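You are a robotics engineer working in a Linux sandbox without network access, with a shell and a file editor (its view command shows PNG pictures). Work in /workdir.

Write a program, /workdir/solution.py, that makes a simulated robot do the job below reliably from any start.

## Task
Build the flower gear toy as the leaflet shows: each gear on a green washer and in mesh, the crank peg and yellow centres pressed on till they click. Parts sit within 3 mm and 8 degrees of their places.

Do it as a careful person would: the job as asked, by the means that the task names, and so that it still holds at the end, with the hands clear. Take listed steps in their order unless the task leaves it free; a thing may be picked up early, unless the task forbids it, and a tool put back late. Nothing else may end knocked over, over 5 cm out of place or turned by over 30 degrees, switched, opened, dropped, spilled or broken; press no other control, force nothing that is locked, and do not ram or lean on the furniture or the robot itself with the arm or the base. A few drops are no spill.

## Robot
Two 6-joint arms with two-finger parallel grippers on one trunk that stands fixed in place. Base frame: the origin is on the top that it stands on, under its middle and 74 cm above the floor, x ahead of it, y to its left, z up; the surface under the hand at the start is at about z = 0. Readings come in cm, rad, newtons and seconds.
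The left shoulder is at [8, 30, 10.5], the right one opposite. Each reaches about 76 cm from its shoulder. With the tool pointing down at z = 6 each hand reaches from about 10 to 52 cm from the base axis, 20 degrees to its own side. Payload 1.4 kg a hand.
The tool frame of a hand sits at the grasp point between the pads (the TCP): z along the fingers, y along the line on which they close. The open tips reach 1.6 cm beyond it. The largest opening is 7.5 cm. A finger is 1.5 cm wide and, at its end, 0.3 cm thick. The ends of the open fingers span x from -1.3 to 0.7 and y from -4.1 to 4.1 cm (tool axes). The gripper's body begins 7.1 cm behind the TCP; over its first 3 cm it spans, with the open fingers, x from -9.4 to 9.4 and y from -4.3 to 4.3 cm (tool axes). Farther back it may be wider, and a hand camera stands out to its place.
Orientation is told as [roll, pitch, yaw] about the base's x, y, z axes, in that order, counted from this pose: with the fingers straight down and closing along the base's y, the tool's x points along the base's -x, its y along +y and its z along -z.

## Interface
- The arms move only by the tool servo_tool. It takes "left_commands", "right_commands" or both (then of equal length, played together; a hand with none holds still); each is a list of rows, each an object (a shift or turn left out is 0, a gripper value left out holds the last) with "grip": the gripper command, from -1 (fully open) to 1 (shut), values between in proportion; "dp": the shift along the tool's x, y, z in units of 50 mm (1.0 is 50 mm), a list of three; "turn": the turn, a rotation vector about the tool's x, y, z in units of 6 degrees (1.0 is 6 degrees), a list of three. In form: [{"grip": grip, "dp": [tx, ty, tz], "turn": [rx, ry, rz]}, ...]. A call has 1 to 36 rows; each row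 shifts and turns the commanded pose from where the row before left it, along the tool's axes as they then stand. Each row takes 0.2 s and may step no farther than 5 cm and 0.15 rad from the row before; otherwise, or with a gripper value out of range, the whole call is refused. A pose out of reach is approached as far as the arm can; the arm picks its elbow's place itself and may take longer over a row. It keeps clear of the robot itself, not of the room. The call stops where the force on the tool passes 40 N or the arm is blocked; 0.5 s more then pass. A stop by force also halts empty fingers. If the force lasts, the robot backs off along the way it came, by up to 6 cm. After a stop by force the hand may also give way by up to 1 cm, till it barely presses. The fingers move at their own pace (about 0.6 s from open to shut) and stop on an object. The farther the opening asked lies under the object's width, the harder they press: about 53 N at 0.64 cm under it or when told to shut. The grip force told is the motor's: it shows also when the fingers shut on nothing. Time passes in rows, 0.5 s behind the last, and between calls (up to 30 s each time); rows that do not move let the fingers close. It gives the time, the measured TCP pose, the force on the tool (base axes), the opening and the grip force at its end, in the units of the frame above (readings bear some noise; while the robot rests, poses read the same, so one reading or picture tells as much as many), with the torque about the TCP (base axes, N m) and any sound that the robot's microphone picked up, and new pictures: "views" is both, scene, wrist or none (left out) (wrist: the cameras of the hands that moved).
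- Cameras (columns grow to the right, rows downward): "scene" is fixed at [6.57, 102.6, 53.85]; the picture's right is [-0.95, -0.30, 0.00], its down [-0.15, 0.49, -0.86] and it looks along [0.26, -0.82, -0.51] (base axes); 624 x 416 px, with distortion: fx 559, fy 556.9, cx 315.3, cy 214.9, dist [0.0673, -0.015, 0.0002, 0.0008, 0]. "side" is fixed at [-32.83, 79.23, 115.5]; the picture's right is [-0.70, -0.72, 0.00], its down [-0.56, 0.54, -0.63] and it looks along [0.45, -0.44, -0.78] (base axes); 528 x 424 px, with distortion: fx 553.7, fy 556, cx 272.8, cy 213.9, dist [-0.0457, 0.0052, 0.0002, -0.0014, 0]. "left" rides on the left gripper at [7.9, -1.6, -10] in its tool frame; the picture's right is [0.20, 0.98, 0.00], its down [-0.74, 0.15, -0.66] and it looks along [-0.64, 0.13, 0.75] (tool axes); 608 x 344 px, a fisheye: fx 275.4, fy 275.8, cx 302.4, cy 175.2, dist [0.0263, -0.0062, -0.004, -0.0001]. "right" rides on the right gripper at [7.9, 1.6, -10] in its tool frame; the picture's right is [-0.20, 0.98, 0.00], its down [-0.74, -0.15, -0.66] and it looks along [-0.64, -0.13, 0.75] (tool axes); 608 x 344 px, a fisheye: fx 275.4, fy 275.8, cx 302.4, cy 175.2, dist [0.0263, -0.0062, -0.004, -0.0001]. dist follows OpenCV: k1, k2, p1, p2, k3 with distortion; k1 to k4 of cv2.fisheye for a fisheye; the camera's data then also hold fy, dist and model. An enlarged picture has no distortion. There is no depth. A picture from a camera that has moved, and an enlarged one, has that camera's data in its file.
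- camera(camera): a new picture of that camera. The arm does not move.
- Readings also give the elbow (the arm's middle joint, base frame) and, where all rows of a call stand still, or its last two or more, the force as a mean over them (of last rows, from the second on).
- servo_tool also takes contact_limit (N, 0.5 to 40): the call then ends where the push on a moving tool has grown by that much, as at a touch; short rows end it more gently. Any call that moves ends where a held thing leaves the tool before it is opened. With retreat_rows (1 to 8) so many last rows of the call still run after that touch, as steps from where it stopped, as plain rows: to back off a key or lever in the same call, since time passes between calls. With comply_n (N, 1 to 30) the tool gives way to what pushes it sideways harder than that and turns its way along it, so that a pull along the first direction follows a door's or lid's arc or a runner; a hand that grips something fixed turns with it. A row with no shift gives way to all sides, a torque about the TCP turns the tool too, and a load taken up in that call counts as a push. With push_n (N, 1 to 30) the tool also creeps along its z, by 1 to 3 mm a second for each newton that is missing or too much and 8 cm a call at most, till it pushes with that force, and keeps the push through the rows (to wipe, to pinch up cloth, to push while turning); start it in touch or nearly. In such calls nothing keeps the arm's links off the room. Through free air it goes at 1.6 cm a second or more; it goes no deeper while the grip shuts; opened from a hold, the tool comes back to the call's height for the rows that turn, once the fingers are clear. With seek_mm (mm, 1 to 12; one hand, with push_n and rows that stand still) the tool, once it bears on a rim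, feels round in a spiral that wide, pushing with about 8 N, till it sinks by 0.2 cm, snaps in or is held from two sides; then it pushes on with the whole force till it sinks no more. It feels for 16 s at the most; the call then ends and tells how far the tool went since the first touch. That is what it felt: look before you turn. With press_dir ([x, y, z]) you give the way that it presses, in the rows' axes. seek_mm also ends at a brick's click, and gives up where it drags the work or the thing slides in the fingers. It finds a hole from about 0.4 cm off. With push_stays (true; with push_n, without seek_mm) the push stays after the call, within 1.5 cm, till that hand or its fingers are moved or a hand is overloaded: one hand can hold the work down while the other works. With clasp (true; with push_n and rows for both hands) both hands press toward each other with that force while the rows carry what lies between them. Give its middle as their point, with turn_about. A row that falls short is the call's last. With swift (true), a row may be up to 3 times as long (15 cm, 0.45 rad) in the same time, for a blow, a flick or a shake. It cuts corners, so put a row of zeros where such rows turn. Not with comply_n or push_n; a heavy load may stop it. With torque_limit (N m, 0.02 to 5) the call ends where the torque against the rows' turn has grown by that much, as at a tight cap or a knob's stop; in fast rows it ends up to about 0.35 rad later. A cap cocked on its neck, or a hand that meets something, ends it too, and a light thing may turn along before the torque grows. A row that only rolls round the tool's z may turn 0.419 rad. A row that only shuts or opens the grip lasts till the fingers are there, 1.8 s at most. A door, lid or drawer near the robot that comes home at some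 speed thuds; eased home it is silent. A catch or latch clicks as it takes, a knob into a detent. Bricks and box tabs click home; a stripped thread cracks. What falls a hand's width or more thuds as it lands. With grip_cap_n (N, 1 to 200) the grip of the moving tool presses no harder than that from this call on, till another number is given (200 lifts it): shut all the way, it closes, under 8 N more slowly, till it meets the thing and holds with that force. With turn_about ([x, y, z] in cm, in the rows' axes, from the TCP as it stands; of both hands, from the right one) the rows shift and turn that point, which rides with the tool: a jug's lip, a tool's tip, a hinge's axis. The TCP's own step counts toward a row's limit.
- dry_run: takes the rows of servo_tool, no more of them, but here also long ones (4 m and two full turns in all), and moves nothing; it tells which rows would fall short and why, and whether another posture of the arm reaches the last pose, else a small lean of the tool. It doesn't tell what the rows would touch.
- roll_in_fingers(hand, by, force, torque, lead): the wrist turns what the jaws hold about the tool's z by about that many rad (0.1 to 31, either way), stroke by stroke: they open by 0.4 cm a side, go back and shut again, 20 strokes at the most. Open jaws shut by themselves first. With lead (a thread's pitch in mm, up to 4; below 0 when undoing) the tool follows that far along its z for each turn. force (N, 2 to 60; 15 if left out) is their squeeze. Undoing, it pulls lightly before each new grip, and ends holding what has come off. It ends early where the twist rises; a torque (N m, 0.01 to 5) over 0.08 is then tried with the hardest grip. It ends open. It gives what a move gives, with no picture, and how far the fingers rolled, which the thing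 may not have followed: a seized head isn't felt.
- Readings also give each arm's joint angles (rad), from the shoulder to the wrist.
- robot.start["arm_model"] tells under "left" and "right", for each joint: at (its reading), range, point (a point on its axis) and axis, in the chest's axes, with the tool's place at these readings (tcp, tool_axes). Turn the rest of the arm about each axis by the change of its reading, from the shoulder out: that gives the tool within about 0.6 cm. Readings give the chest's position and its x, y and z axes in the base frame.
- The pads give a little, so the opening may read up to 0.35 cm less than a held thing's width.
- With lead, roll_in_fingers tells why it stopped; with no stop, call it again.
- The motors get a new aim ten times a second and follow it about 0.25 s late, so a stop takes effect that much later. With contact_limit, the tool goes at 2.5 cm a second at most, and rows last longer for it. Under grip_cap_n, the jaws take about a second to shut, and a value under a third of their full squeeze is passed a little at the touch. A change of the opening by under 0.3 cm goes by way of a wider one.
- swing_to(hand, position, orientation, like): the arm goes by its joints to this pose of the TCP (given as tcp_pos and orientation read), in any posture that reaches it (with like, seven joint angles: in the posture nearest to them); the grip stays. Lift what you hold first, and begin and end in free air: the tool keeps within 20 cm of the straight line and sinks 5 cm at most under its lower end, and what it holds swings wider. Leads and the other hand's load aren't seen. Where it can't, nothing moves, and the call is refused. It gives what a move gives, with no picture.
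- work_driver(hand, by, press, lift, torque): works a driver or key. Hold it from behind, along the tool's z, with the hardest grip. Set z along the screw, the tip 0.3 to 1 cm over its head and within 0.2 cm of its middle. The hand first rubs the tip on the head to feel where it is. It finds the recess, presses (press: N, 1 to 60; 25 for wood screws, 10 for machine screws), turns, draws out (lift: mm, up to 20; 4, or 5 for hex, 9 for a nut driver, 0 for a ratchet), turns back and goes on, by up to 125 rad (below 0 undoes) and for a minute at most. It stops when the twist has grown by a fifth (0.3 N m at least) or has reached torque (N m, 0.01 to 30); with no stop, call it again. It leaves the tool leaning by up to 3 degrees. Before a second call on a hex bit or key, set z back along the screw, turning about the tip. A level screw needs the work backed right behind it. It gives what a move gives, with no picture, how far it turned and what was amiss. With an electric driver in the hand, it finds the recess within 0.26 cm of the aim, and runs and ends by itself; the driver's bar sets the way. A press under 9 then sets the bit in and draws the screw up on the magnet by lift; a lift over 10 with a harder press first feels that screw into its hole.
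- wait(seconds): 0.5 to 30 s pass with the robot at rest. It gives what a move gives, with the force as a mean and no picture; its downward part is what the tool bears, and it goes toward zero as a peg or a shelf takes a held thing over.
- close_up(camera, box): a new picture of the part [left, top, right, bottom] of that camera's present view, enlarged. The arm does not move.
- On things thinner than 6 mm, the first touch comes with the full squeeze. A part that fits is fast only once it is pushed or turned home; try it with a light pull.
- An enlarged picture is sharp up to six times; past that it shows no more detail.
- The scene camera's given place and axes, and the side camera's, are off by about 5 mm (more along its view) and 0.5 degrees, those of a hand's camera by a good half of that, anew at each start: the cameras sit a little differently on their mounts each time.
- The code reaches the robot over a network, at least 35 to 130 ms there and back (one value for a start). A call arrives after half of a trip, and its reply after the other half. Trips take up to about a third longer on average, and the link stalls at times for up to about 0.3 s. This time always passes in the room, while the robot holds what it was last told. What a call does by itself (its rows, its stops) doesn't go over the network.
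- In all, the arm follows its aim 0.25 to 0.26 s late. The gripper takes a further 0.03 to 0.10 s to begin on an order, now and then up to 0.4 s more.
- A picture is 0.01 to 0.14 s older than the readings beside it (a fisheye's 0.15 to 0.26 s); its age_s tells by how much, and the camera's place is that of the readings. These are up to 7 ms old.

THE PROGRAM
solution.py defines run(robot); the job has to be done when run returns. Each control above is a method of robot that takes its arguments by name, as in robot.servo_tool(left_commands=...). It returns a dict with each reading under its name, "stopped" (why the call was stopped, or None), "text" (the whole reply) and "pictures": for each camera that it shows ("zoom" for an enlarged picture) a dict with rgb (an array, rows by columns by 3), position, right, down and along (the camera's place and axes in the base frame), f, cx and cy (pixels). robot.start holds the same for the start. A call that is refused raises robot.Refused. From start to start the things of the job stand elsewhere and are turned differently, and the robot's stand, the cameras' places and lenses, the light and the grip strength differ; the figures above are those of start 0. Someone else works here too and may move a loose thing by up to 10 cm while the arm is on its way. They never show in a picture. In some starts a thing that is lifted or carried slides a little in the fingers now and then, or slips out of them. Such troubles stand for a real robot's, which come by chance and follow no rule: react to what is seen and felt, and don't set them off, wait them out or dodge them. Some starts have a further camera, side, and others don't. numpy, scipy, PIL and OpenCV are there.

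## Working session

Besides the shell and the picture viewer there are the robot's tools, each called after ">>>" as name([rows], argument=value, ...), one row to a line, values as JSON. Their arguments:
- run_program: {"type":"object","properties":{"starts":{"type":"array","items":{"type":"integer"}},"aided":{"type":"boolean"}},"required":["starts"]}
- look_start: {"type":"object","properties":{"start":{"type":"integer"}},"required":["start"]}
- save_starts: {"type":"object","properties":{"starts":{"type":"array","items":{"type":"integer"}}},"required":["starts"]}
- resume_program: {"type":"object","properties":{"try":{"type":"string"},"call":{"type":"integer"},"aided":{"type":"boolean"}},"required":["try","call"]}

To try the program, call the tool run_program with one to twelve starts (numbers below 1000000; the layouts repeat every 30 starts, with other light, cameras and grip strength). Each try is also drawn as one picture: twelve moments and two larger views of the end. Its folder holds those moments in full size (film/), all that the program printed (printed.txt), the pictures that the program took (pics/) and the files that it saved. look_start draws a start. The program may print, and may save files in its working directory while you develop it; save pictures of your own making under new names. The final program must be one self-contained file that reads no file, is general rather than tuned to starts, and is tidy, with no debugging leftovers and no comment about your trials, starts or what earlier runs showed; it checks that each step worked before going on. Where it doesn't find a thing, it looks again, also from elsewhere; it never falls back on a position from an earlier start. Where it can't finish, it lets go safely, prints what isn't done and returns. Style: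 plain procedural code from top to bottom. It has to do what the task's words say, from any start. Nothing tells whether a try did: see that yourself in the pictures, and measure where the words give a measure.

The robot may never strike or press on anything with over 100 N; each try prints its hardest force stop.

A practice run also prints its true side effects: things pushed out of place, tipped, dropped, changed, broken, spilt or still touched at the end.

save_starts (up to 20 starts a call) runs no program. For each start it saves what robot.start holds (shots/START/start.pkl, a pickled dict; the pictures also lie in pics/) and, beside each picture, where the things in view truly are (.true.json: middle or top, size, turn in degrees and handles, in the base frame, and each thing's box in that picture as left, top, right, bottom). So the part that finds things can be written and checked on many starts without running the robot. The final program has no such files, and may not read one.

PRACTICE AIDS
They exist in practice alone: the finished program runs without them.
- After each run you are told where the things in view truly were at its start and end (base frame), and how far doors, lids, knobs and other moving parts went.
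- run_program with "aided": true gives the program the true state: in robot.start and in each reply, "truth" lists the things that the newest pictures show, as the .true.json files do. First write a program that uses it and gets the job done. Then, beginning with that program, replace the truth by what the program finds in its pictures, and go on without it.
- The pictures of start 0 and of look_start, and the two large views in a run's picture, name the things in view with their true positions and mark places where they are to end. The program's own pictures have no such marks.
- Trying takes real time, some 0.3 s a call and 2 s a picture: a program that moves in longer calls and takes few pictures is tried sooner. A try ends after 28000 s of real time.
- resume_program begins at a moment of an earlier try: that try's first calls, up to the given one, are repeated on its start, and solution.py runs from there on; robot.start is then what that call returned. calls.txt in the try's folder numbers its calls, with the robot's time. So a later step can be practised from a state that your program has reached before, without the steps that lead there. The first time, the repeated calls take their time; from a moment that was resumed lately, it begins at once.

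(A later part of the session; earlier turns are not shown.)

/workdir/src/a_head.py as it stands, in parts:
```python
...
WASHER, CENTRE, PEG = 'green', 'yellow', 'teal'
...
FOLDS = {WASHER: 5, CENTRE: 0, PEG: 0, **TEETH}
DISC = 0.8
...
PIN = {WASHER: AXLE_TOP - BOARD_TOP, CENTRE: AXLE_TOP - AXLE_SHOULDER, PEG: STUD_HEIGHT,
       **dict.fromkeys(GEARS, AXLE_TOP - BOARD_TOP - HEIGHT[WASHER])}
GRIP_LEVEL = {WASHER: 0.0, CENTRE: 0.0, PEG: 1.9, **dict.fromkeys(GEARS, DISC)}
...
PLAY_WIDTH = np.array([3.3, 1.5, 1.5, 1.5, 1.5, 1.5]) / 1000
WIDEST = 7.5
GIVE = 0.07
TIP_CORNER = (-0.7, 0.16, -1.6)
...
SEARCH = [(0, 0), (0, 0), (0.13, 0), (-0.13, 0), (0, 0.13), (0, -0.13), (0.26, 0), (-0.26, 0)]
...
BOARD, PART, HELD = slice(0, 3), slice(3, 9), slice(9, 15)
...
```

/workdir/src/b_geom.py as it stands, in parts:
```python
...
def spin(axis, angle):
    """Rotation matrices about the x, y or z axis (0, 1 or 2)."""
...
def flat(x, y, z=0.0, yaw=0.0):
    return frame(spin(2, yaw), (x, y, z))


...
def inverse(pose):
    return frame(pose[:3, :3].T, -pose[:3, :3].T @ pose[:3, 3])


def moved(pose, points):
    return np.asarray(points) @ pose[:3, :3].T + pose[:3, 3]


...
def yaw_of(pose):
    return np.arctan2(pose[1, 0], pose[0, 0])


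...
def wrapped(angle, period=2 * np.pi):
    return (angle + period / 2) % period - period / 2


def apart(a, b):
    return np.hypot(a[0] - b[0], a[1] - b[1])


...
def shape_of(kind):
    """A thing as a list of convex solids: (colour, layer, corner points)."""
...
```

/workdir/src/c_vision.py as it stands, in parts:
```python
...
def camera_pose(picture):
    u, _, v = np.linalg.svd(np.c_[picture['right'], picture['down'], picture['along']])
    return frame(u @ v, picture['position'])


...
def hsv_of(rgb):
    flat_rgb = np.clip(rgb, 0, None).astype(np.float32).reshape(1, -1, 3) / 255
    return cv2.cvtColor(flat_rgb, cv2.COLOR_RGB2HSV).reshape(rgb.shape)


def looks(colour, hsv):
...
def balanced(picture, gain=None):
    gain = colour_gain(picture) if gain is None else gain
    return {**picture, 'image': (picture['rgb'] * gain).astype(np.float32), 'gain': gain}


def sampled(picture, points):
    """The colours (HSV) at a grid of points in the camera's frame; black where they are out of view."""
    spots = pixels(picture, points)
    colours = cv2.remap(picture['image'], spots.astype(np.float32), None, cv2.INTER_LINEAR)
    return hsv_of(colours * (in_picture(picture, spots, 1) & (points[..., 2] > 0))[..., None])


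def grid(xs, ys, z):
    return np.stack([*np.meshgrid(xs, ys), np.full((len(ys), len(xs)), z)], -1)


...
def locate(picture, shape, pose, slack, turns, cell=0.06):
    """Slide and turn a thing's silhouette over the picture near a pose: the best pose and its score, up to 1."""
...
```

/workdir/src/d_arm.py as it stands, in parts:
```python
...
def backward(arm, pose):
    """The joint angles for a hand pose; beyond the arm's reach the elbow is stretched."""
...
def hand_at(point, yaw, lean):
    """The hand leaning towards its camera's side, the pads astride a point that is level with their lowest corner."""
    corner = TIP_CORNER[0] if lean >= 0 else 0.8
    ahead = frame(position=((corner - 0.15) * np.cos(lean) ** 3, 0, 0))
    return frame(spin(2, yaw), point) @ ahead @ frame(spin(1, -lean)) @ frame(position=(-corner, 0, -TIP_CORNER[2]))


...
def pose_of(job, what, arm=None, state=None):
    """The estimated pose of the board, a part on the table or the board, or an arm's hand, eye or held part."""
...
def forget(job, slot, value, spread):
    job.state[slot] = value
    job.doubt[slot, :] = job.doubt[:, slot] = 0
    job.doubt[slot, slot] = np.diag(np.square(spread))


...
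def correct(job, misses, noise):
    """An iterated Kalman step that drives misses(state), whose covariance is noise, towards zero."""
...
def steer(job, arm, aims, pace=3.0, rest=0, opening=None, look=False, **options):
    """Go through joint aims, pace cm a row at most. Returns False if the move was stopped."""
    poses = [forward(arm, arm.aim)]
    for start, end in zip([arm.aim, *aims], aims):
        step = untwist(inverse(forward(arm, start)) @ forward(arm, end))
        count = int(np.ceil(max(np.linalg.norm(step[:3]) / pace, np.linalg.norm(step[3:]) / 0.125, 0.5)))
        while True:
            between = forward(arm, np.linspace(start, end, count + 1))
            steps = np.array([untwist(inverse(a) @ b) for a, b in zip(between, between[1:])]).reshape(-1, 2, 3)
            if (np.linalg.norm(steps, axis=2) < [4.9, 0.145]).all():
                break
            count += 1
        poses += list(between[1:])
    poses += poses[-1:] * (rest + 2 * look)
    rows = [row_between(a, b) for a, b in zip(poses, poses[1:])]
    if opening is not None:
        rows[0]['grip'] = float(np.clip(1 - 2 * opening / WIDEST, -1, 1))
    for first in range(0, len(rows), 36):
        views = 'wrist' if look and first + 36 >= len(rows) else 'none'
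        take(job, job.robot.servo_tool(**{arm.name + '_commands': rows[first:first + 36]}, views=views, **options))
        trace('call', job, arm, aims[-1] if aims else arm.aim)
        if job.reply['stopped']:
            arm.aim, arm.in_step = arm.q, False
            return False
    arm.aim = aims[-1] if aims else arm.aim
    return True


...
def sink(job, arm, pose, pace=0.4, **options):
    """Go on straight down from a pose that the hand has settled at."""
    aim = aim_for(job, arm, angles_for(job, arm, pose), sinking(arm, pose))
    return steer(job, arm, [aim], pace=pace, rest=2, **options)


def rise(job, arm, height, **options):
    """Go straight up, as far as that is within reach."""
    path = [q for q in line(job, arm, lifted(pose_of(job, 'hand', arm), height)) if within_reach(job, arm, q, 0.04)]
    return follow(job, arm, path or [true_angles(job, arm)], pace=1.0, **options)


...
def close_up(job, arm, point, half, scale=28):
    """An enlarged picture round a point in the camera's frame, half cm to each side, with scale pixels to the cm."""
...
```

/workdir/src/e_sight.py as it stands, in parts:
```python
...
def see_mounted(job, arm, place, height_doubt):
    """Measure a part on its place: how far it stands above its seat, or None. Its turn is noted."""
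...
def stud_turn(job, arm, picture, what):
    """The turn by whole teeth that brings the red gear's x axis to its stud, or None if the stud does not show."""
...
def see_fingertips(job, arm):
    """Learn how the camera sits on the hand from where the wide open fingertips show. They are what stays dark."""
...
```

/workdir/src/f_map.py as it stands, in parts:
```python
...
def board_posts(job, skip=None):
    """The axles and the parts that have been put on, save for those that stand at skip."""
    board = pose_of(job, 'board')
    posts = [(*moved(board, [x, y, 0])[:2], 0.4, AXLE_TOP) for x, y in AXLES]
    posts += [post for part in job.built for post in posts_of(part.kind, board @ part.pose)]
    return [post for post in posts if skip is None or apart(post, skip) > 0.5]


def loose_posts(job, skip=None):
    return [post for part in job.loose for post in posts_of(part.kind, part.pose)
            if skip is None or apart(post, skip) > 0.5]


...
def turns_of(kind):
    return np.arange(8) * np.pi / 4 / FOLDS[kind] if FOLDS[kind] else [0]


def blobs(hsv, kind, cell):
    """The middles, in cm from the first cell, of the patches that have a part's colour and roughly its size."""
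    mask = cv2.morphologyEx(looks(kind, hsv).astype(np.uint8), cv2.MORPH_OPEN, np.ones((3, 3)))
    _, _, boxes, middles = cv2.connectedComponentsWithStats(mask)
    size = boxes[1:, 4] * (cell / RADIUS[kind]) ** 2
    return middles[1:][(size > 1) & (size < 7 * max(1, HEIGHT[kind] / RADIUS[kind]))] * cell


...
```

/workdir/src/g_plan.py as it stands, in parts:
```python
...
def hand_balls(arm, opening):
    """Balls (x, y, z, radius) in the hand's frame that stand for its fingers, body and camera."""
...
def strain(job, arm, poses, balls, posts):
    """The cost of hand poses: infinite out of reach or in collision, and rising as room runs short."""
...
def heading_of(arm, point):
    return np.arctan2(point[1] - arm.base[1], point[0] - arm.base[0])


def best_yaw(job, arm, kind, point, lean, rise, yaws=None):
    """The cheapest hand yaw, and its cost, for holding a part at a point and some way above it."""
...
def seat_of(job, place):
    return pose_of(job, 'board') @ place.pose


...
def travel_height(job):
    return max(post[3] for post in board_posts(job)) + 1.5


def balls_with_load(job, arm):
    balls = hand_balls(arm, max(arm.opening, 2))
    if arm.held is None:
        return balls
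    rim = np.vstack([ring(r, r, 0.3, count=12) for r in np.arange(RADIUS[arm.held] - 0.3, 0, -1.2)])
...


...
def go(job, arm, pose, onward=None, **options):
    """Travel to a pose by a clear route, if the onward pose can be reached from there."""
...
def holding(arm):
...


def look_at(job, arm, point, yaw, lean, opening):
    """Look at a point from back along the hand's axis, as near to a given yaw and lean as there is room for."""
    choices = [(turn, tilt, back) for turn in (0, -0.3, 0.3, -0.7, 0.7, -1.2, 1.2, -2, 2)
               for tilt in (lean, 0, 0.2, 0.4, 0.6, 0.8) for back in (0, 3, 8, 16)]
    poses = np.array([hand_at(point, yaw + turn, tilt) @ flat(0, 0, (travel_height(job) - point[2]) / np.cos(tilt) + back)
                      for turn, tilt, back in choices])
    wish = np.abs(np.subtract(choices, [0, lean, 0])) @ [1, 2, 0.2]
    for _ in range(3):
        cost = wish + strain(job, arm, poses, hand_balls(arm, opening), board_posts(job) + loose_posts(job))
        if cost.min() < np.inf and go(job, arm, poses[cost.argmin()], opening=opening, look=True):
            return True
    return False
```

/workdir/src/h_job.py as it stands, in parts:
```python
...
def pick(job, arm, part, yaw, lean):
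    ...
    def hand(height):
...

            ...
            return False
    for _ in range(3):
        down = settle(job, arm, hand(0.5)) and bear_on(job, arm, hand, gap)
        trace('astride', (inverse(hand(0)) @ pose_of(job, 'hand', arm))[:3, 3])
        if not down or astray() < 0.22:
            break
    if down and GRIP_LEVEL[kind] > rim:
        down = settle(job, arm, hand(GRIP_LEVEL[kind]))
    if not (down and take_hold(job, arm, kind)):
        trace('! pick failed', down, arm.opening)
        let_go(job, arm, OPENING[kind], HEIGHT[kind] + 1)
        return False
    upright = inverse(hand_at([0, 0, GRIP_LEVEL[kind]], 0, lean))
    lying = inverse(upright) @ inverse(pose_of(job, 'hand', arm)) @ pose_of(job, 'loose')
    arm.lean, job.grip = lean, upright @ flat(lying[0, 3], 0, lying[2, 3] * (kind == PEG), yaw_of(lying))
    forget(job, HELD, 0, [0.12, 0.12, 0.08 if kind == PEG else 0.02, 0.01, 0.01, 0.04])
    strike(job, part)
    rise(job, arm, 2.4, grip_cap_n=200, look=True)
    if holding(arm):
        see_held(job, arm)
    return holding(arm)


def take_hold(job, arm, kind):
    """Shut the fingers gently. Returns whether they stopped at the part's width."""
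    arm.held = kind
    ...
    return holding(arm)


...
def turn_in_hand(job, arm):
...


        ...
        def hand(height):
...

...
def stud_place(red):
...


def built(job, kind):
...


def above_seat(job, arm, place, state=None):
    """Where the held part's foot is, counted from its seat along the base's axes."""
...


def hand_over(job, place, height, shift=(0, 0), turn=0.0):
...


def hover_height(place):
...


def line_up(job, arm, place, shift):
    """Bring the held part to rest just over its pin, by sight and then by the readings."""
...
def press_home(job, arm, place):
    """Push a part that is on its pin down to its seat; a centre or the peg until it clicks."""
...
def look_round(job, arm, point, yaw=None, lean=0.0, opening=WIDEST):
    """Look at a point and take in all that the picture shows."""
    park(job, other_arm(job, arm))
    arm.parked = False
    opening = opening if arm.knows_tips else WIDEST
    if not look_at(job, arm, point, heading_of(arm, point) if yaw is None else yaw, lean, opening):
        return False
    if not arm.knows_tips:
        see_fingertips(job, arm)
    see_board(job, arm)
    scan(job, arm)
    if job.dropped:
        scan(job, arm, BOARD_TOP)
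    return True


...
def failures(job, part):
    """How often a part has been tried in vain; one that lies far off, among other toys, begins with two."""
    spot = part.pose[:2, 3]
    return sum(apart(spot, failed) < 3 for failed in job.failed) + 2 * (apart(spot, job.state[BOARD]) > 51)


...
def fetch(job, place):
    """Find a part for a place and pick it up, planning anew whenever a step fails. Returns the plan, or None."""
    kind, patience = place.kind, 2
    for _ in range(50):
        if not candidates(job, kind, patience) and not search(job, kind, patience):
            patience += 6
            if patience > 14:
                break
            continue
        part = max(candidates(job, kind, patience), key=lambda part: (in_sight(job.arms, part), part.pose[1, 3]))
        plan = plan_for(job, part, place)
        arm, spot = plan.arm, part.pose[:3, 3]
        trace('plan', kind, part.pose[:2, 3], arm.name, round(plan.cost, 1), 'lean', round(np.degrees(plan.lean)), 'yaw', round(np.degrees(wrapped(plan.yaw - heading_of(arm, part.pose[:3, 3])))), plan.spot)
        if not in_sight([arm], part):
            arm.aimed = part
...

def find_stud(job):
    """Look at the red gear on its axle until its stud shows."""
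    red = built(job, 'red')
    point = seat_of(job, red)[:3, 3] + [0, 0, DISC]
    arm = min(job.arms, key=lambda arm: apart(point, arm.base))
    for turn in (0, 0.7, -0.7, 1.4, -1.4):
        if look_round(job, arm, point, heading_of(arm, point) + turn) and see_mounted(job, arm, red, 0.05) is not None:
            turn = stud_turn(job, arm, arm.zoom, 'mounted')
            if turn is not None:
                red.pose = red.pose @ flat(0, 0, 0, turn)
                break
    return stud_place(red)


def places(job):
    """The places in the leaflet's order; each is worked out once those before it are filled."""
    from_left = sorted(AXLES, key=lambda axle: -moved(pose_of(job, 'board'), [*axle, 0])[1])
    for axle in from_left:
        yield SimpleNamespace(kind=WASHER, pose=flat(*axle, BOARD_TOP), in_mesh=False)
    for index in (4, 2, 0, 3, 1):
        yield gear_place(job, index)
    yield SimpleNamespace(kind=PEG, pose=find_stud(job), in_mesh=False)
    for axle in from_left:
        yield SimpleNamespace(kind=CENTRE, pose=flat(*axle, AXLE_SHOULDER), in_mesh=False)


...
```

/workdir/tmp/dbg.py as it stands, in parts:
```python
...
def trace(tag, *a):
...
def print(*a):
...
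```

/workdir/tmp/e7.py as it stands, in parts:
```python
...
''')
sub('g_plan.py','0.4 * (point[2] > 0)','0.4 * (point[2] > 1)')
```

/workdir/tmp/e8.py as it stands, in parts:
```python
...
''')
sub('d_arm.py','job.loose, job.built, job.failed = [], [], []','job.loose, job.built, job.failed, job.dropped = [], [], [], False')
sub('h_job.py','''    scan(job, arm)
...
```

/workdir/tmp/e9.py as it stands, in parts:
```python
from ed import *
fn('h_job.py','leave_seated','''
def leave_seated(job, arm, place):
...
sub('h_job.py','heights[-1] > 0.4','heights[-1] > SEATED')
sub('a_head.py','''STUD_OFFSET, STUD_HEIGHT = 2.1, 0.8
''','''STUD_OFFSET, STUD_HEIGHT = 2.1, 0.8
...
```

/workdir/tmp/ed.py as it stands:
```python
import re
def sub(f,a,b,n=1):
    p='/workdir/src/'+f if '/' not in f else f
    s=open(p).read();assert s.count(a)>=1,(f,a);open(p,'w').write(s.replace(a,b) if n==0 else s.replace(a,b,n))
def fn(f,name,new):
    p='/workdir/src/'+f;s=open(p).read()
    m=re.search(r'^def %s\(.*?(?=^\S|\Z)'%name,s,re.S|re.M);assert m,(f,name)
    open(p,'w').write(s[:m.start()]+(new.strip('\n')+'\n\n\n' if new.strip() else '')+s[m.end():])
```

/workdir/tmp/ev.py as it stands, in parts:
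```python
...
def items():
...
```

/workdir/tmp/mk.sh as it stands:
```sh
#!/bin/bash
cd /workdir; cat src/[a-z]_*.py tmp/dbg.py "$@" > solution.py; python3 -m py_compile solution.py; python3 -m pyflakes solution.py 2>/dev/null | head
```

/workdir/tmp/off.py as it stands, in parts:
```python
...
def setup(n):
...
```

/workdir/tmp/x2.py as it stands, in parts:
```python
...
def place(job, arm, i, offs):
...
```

View /workdir/tmp/a.png

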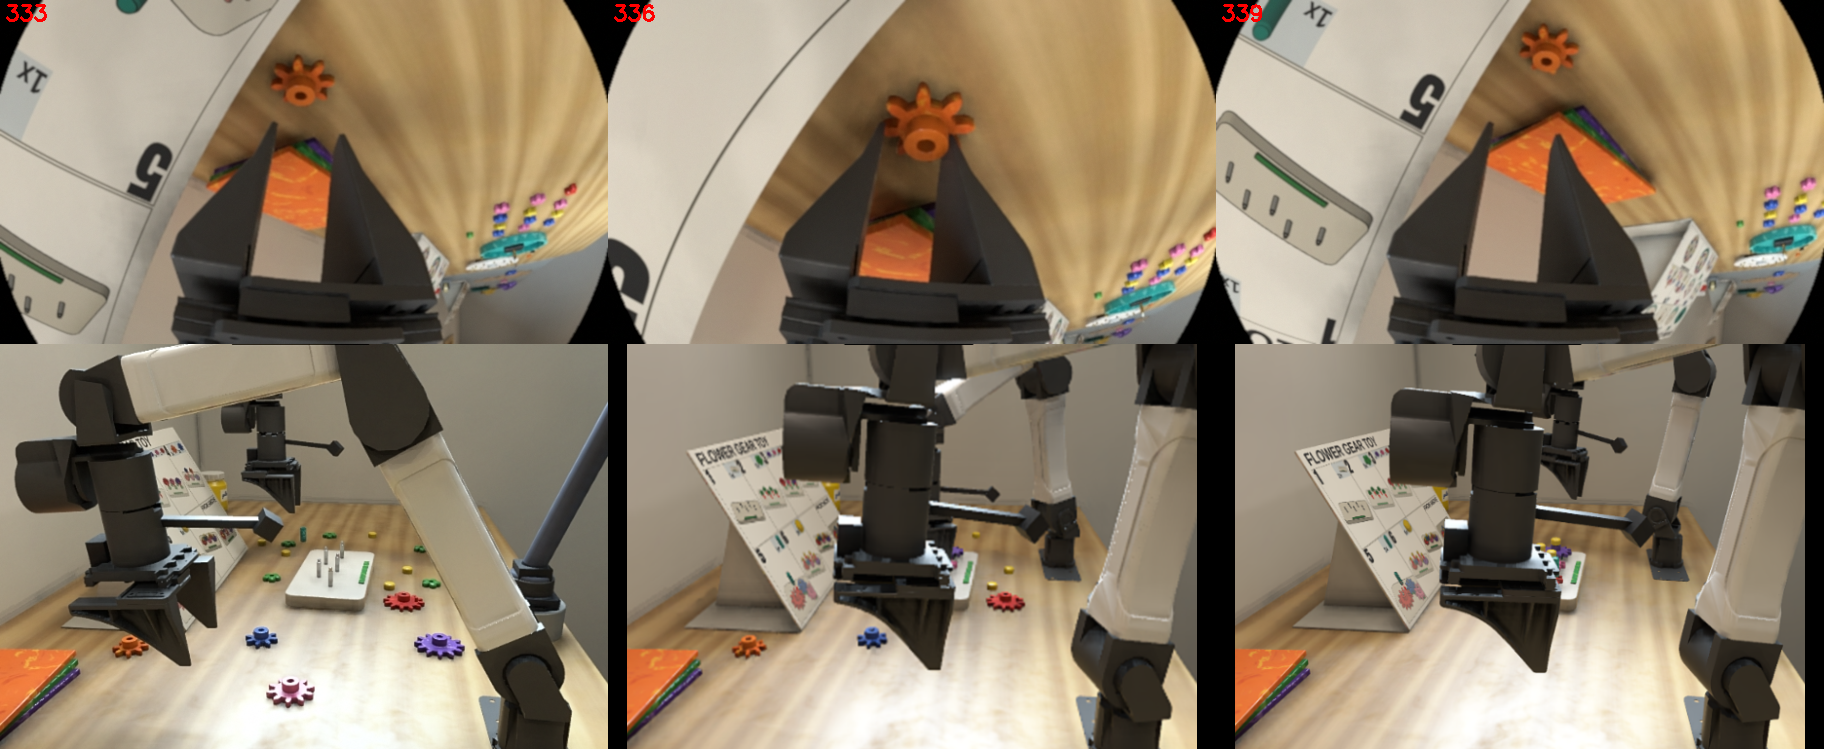

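```bash
cd /workdir/tmp; cat > x6.py <<'E'
from off import *
def load(f):
    d=json.load(open(f[:-3]+'json'));d['rgb']=cv2.imread(f)[:,:,::-1].copy();return balanced(d)
ims=[]
for n in ('333','339'):
    p=load('/workdir/runs/027_start56/pics/%s_left.png'%n);print(p['gain'],{k:v for k,v in p.items() if k in('f','fx','model')})
    p.setdefault('f',p.get('fx'))
    eye=camera_pose(p);steps=np.arange(-42,42,.15);cells=grid(steps+eye[0,3],steps+eye[1,3],.6)
    hsv=sampled(p,moved(inverse(eye),cells));m=looks('orange',hsv)
    for b in blobs(hsv,'orange',.15):
        s=cells[0,0]+[*b,0];print(s,locate(p,shape_of('orange'),inverse(eye)@flat(*s[:2]),3,turns_of('orange'),.09)[1])
    H=hsv_of(p['image']);im=p['rgb'][:,:,::-1].copy();im[looks('orange',H)]=(255,0,0);ims.append(im)
cv2.imwrite('a.png',np.hstack(ims))
E
python3 x6.py
```

```text
[1.03 1.01 0.99] {'f': 275.4, 'model': 'fisheye'}
[56.7  14.57  0.6 ] 0.6203123
[83.12 28.    0.6 ] 0.3101165
[1.02 0.99 0.97] {'f': 275.4, 'model': 'fisheye'}
[51.84 12.66  0.6 ] 0.5692308
```

View /workdir/tmp/a.png

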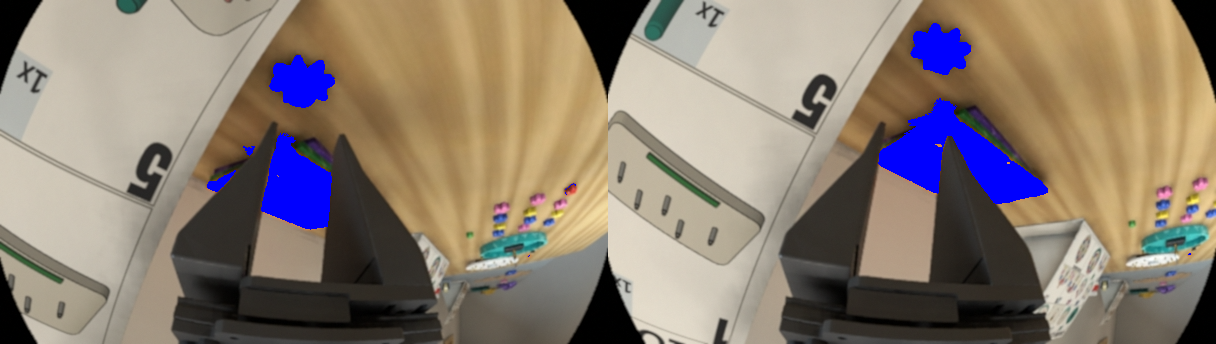

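```bash
cd /workdir/tmp; cat > x7.py <<'E'
from off import *
def load(f):
    d=json.load(open(f[:-3]+'json'));d['rgb']=cv2.imread(f)[:,:,::-1].copy();return balanced(d)
job=setup(26);arm=job.arms[0]
for n in ('333','336','339','341','344','346','348'):
    p=load('/workdir/runs/027_start56/pics/%s_left.png'%n)
    eye=camera_pose(p);hand=eye@inverse(arm.mount)
    steps=np.arange(-42,42,.15);cells=grid(steps+eye[0,3],steps+eye[1,3],.6)
    hsv=sampled(p,moved(inverse(eye),cells))
    print(n,p.get('age_s'),hand[:3,3],np.degrees(Rotation.from_matrix(hand[:3,:3]).as_euler('xyz')),backward(arm,hand),[cells[0,0,:2]+b for b in blobs(hsv,'orange',.15)])
E
python3 x7.py;  grep -A40 -m1 "plan orange" ../runs/027_start56/log.txt | grep " c[0-9]" | cut -c1-100
```

```text
333 0.203 [52.32 11.75  9.95] [ -5.82 -26.14  47.5 ] [-0.43  0.77  0.86  1.26  0.4   1.18] [array([56.7 , 14.57]), array([83.12, 28.  ])]
336 0.187 [58.6  13.35  7.29] [-13.22 -18.68  48.91] [-0.29  1.01  0.54  1.24  0.19  1.08] [array([62.34, 16.85]), array([74.03, 26.8 ])]
339 0.216 [52.21 12.24  8.83] [ -3.45 -25.87  36.98] [-0.41  0.74  0.96  1.15  0.36  0.99] [array([51.84, 12.66])]
341 0.204 [56.94 16.08 10.14] [  0.32 -39.86 -12.12] [-0.28  0.54  1.33  0.57  0.05  0.05] [array([58.74, 13.34])]
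344 0.208 [53.58 22.04  9.1 ] [  1.18 -16.12  -7.36] [-0.17  0.81  0.82  1.23  0.03  0.04] [array([58.29, 14.06])]
346 0.204 [46.77 14.8   9.33] [  1.06 -16.74 -17.43] [-0.36  0.54  1.25  1.06  0.04  0.06] [array([59.22, 13.92])]
348 0.19 [52.14  8.51  9.84] [  0.47 -28.4  -21.67] [-0.44  0.66  1.08  0.91  0.04  0.06] [array([57.9 , 13.71])]
      . 495s c290 r lag [-3 -2  0  3  1 -4] w 3.00 F [2. 0. 1.]  
      . 499s c292 l lag [-1  4  3 -4  6  0] w 3.03 F [-2.  1. -1.]  
      . 510s c294 l lag [ -1  52 -13 152  -5  -3] w 3.06 F [-7.  3. -2.]  
      . 523s c297 l lag [ -1 -29  17 -19   6  -6] w 3.00 F [ 6. -3.  2.]  
      . 526s c299 l lag [  5 -19   5  -7 -16  -8] w 7.46 F [ 4. -1.  1.]  
      . 529s c301 l lag [  5  11 -10  10  -5  -4] w 7.46 F [-3.  0. -1.]  
      . 532s c303 l lag [ -1 -18   9  -8   3   1] w 7.46 F [ 4. -1.  1.]  
      . 534s c305 l lag [ -4   6   1 -13   6  -6] w 7.46 F [-4.  2. -1.]  
      . 539s c307 l lag [ 6 -6  6  2 -2  6] w 7.46 F [ 1. -0.  2.]  
      . 540s c309 r lag [  1  -1 -14  12  -3  -7] w 3.00 F [ 0.  1. -1.]  
      . 543s c311 l lag [ 0  2  2  1 -4 -6] w 7.46 F [ 1.  1. -0.]  
```

```bash
cd /workdir; cat > solution.py <<'E'
import numpy as np, cv2
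def run(robot):
    keys = ('time_s', 'left_tcp_pos', 'left_orientation', 'left_joint angles', 'left_wrist_force', 'stopped')
    print([robot.start.get(k) for k in keys])
    print(robot.start['text'][:300])
    for _ in range(2):
        r = robot.wait(seconds=0.5)
        print([r.get(k) for k in keys])
    p = robot.close_up(camera='scene', box=[0, 40, 330, 330])['pictures']['zoom']
    cv2.imwrite('z_scene.png', p['rgb'][:, :, ::-1])
    p = robot.camera(camera='left')['pictures']['left']; cv2.imwrite('z_left.png', p['rgb'][:, :, ::-1])
E
```

```text
(no output)
```

>>> resume_program(try="027_start56", call=294)

```text
start 56: the program ran to its end; ended at 511 s after 4 calls; force stops 0; side effects: none; picture: runs/029_start56/film.png
truly, at the start (base frame, cm): gear board middle [30.1, -15.5, 2.9], turned -92.0 degrees; leaf washer middle [41.8, -15.4, 0.5], turned -112.0 degrees; petal gear middle [17.6, -6.7, 1.0], turned 173.0 degrees; leaf washer middle [12.5, -16.5, 0.5], turned -113.0 degrees; petal gear middle [37.8, 10.1, 1.0], turned 131.0 degrees; leaf washer middle [34.3, -46.3, 0.5], turned 92.0 degrees; petal gear middle [31.3, 23.2, 1.0], turned 129.0 degrees; leaf washer middle [13.2, -38.2, 0.5], turned -117.0 degrees; petal gear middle [55.1, 15.2, 1.0], turned -118.0 degrees; leaf washer middle [42.8, -38.0, 0.5], turned 92.0 degrees; petal gear middle [13.0, 8.5, 1.0], turned -32.0 degrees; flower centre middle [42.0, -30.6, 0.6], turned -24.0 degrees; flower centre middle [24.2, -47.7, 0.6], turned 3.0 degrees; flower centre middle [16.6, -22.9, 0.6], turned -166.0 degrees; flower centre middle [48.9, -37.7, 0.6], turned 162.0 degrees; flower centre middle [20.0, -13.7, 0.6], turned -100.0 degrees
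truly, at the end (base frame, cm): gear board middle [30.1, -15.5, 2.9], turned -92.0 degrees; leaf washer middle [29.9, -7.6, 2.8], turned -83.0 degrees; petal gear middle [29.8, -7.4, 4.2], turned -154.0 degrees; leaf washer middle [32.4, -11.9, 2.8], turned -92.0 degrees; petal gear middle [37.8, 10.1, 1.0], turned 131.0 degrees; leaf washer middle [32.0, -19.0, 2.8], turned 119.0 degrees; petal gear middle [29.5, -15.4, 4.2], turned 59.0 degrees; leaf washer middle [29.3, -23.5, 2.8], turned -70.0 degrees; petal gear middle [56.5, 14.8, 1.0], turned -118.0 degrees; leaf washer middle [29.4, -15.2, 2.8], turned 122.0 degrees; petal gear middle [29.3, -23.4, 4.2], turned -97.0 degrees; flower centre middle [42.0, -30.6, 0.6], turned -24.0 degrees; flower centre middle [24.2, -47.7, 0.6], turned 3.0 degrees; flower centre middle [16.6, -22.9, 0.6], turned -166.0 degrees; flower centre middle [48.9, -37.7, 0.6], turned 162.0 degrees; flower centre middle [20.0, -13.7, 0.6], turned -100.0 degrees
[508.2, [58.64, 13.24, 7.43], [-0.231, -0.321, 0.852], [0.295, 1.035, 0.0, 0.489, 1.271, 1.759, 1.077], [-8.3, 2.7, 0.1], None]
time_s: 508.2
left_tcp_pos: [58.64, 13.24, 7.43]
left_orientation: [-0.231, -0.321, 0.852]
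left_wrist_force: [-8.3, 2.7, 0.1]
left_mean force: [-7.36, 2.87, -1.07]
left_torque: [-0.12, -0.41, 0.02]
left_grip_width: 3.04
left_finger_force: 0.3
left_joint angles: [0.295, 1.035, 0.0, 0.489, 1.271, 1.75
[509.2, [58.6, 13.23, 5.87], [-0.206, -0.311, 0.844], [0.295, 1.061, 0.0, 0.497, 1.262, 1.759, 1.077], [-8.0, 2.3, -2.7], None]
[510.4, [58.71, 13.22, 5.98], [-0.21, -0.312, 0.847], [0.295, 1.061, 0.0, 0.492, 1.262, 1.759, 1.077], [-8.7, 2.9, -3.9], None]
```

```bash
cd /workdir/runs/029_start56; python3 -c "
import cv2,numpy as np,os
ims=[cv2.resize(cv2.imread(f),None,fx=520/cv2.imread(f).shape[0],fy=520/cv2.imread(f).shape[0]) for f in ('z_scene.png','z_left.png')]
cv2.imwrite('/workdir/tmp/a.png',np.hstack(ims))"
```

```text
(no output)
```

View /workdir/tmp/a.png

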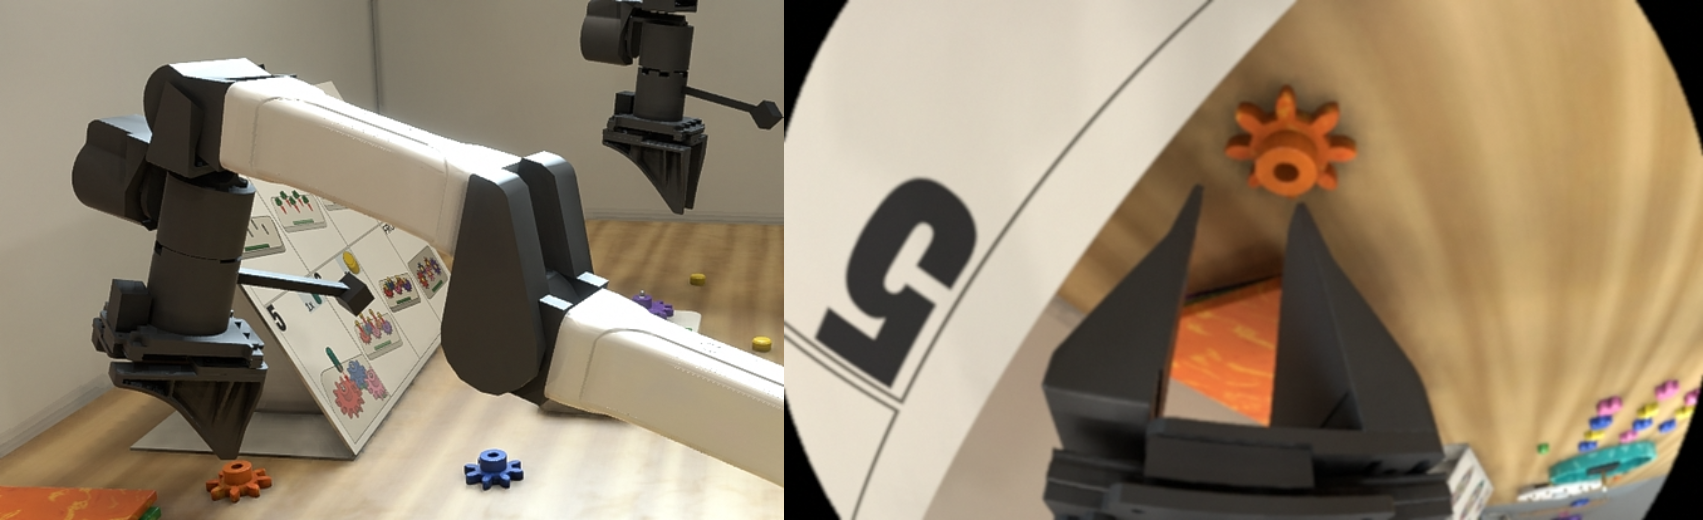

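```bash
cd /workdir/tmp; cat > e10.py <<'E'
from ed import *
sub('d_arm.py','''        count = int(np.ceil(max(np.linalg.norm(step[:3]) / pace, np.linalg.norm(step[3:]) / 0.125, 0.5)))
''','''        count = int(np.ceil(max(np.linalg.norm(step[:3]) / pace, np.linalg.norm(step[3:]) / 0.125,
                                np.abs(end - start)[1:4].max() / JOINT_STEP, 0.5)))
''')
sub('a_head.py','WIDEST = 7.5\n','JOINT_STEP = 0.085\nWIDEST = 7.5\n')
sub('h_job.py','''    if not (down and take_hold(job, arm, kind)):''','''    before = pose_of(job, 'hand', arm)
    if not (down and take_hold(job, arm, kind)):''')
sub('h_job.py','''    forget(job, HELD, 0, [0.12, 0.12, 0.08 if kind == PEG else 0.02, 0.01, 0.01, 0.04])
''','''    crept = abs((pose_of(job, 'hand', arm) - before)[2, 3])
    forget(job, HELD, 0, [0.12, 0.12, 0.1 + crept if kind == PEG else 0.02, 0.01, 0.01, 0.04])
''')
fn('h_job.py','mount','''
def approach(job, arm, place):
    """Carry the held part to just over its pin, turned as suits the hand and, for a gear, its neighbours' teeth."""
    kind, hover = place.kind, hover_height(place)
    if kind == PEG:
        place.pose = find_stud(job, arm)
    for _ in range(4):
        seat, turn = seat_of(job, place), turn_in_hand(job, arm)
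        yaws = yaw_of(seat) - turn + np.arange(FOLDS[kind]) * 2 * np.pi / FOLDS[kind] if place.in_mesh else None
        cost, yaw = best_yaw(job, arm, kind, seat[:3, 3], arm.lean, hover + 0.2, yaws)
        if cost > 12 or not holding(arm):
            return False
        place.pose = place.pose @ flat(0, 0, 0, yaw + turn - yaw_of(seat))
        place.turn = yaw_of(place.pose)
        trace('mount', kind, round(cost, 1), round(np.degrees(wrapped(yaw - heading_of(arm, seat[:3, 3])))))
        if go(job, arm, hand_over(job, place, hover), hand_over(job, place, 0)):
            return True
    return False


def mount(job, arm, place):
    """Carry the held part to its place and put it on. Returns whether it went home."""
    kind, pin = place.kind, PIN[place.kind]
    for attempt, shift in enumerate(SEARCH):
        if (attempt == 0 or kind == PEG and attempt % 3 == 0) and not approach(job, arm, place):
            return False
        if not line_up(job, arm, place, spin(2, yaw_of(pose_of(job, 'hand', arm)))[:2, :2] @ shift):
            return False
        job.sounds = []
        sink(job, arm, hand_over(job, place, max(pin - 1.1, -0.35), place.shift))
        trace('sunk', above_seat(job, arm, place), 'pin', pin)
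        if above_seat(job, arm, place)[2] < pin - 0.3 and press_home(job, arm, place):
            return holding(arm)
        if not holding(arm):
            return False
        if abs(above_seat(job, arm, place)[2] - pin) < 0.5 and kind != PEG:
            job.doubt[HELD, HELD][2, 2] += 0.1 ** 2
            correct(job, lambda state: above_seat(job, arm, place, state)[2:] - pin + 0.05, np.eye(1) * 0.08 ** 2)
        else:
            rise(job, arm, pin + 0.5 - above_seat(job, arm, place)[2])
    return False
'''.replace(" and kind != PEG:",":"))
fn('h_job.py','find_stud','''
def find_stud(job, arm):
    """Look at the red gear on its axle until its stud shows, and return the stud's place."""
    red = built(job, 'red')
    point = seat_of(job, red)[:3, 3] + [0, 0, DISC]
    for side in (0, 0.7, -0.7, 1.4, -1.4):
        if look_round(job, arm, point, heading_of(arm, point) + side) and see_mounted(job, arm, red, 0.05) is not None:
            turn = stud_turn(job, arm, arm.zoom, 'mounted')
            if turn is not None:
                red.pose = red.pose @ flat(0, 0, 0, turn)
                break
    return stud_place(red)
''')
sub('h_job.py','''    yield SimpleNamespace(kind=PEG, pose=find_stud(job), in_mesh=False)
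''','''    yield SimpleNamespace(kind=PEG, pose=stud_place(built(job, 'red')), in_mesh=False)
''')
fn('g_plan.py','look_at','''
def look_at(job, arm, point, yaw, lean, opening):
    """Look at a point from back along the hand's axis, as near to a given yaw and lean as there is room for."""
    choices = [(turn, tilt, back) for turn in (0, -0.3, 0.3, -0.7, 0.7, -1.2, 1.2, -2, 2)
               for tilt in (lean, 0, 0.2, 0.4, 0.6, 0.8) for back in (0, 3, 8, 16)]
    height = travel_height(job) + GRIP_LEVEL.get(arm.held, 0) - point[2]
    poses = np.array([hand_at(point, yaw + turn, tilt) @ flat(0, 0, height / np.cos(tilt) + back)
                      for turn, tilt, back in choices])
    wish = np.abs(np.subtract(choices, [0, lean, 0])) @ [1, 2, 0.2]
    balls = hand_balls(arm, opening) if arm.held is None else balls_with_load(job, arm)
    for _ in range(3):
        cost = wish + strain(job, arm, poses, balls, board_posts(job) + loose_posts(job))
        best = cost.argmin()
        if cost[best] < np.inf and go(job, arm, poses[best], opening=None if arm.held else opening, look=True):
            return True
        wish[best] = np.inf
    return False
''')
sub('h_job.py','''    if not arm.knows_tips:
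        see_fingertips(job, arm)
    see_board''','''    if not arm.knows_tips and arm.held is None:
        see_fingertips(job, arm)
    see_board''')
sub('h_job.py','kind, patience = place.kind, 2','kind, patience = place.kind, 3')
sub('h_job.py','''begins with two."""''','''begins with three."""''')
sub('h_job.py','+ 2 * (apart(spot, job.state[BOARD]) > 51)','+ 3 * (apart(spot, job.state[BOARD]) > 51)')
sub('h_job.py','if patience > 14','if patience > 15')
E
python3 e10.py; ./mk.sh; grep -h " stud " ../runs/027_*/log.txt | cut -c1-120
```

```text
  #57 stud [1.45 1.08 1.06 0.95 0.95 5.5  0.75 0.75 1.05 0.78 0.94 1.27] yaw - true None
  #90 stud [5.88 0.78 1.11 1.03 0.93 1.45 2.89 0.97 0.92 1.12 0.72 0.92] yaw - true None
  #55 stud [1.47 6.68 0.99 1.23 0.62 0.55 0.55 1.01 0.73 0.99 1.21 1.25] yaw - true None
  #77 stud [4.8  1.39 0.94 1.22 2.44 1.09 1.06 0.79 0.71 0.67 0.47 0.7 ] yaw - true None
  #61 stud [1.64 1.32 1.17 1.09 0.97 0.94 7.9  0.93 1.   0.89 1.   0.87] yaw - true None
  #85 stud [5.18 0.77 0.83 0.65 0.8  1.11 1.48 2.73 1.33 1.02 0.73 0.98] yaw - true None
  #58 stud [1.43 1.36 5.07 1.04 1.01 0.72 0.6  0.62 0.99 0.75 0.96 1.25] yaw - true None
  #88 stud [7.09 1.99 1.23 0.77 0.8  0.57 1.21 0.49 0.8  1.09 0.91 1.51] yaw - true None
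  #67 stud [1.41 5.91 1.   1.   0.98 0.81 0.79 1.35 0.63 1.1  1.45 0.93] yaw - true None
  #89 stud [7.33 2.23 1.09 0.96 0.78 0.6  1.04 0.49 0.79 1.04 0.74 1.12] yaw - true None
  #64 stud [1.48 1.09 1.01 0.96 0.87 0.85 0.5  0.81 4.07 1.7  1.14 0.99] yaw - true None
  #86 stud [4.43 1.04 1.29 0.96 0.99 1.89 1.89 0.82 0.97 1.01 0.53 0.63] yaw - true None
  #69 stud [0.91 1.58 1.08 0.97 1.51 5.13 0.91 0.93 0.72 0.8  1.03 1.29] yaw - true None
  #102 stud [4.43 0.69 0.87 0.95 0.72 1.15 2.53 1.13 1.08 1.05 0.74 0.85] yaw - true None
  #59 stud [1.46 1.67 1.18 1.13 1.02 0.98 4.89 0.88 0.87 0.98 0.85 0.86] yaw - true None
  #85 stud [5.9  0.77 0.76 0.85 0.99 0.83 1.45 2.49 1.36 1.02 0.93 1.01] yaw - true None
  #62 stud [1.3  0.98 1.08 0.92 0.8  0.69 0.48 0.68 5.64 1.3  1.1  1.02] yaw - true None
  #84 stud [4.96 0.86 1.22 1.15 0.92 1.84 2.3  0.95 0.96 1.04 0.53 0.66] yaw - true None
  #53 stud [8.56 1.02 0.96 0.98 0.82 0.7  1.37 0.62 1.12 1.35 0.91 1.28] yaw - true None
  #75 stud [5.95 0.82 1.19 0.96 0.93 1.66 2.62 1.01 0.99 1.07 0.59 0.83] yaw - true None
```

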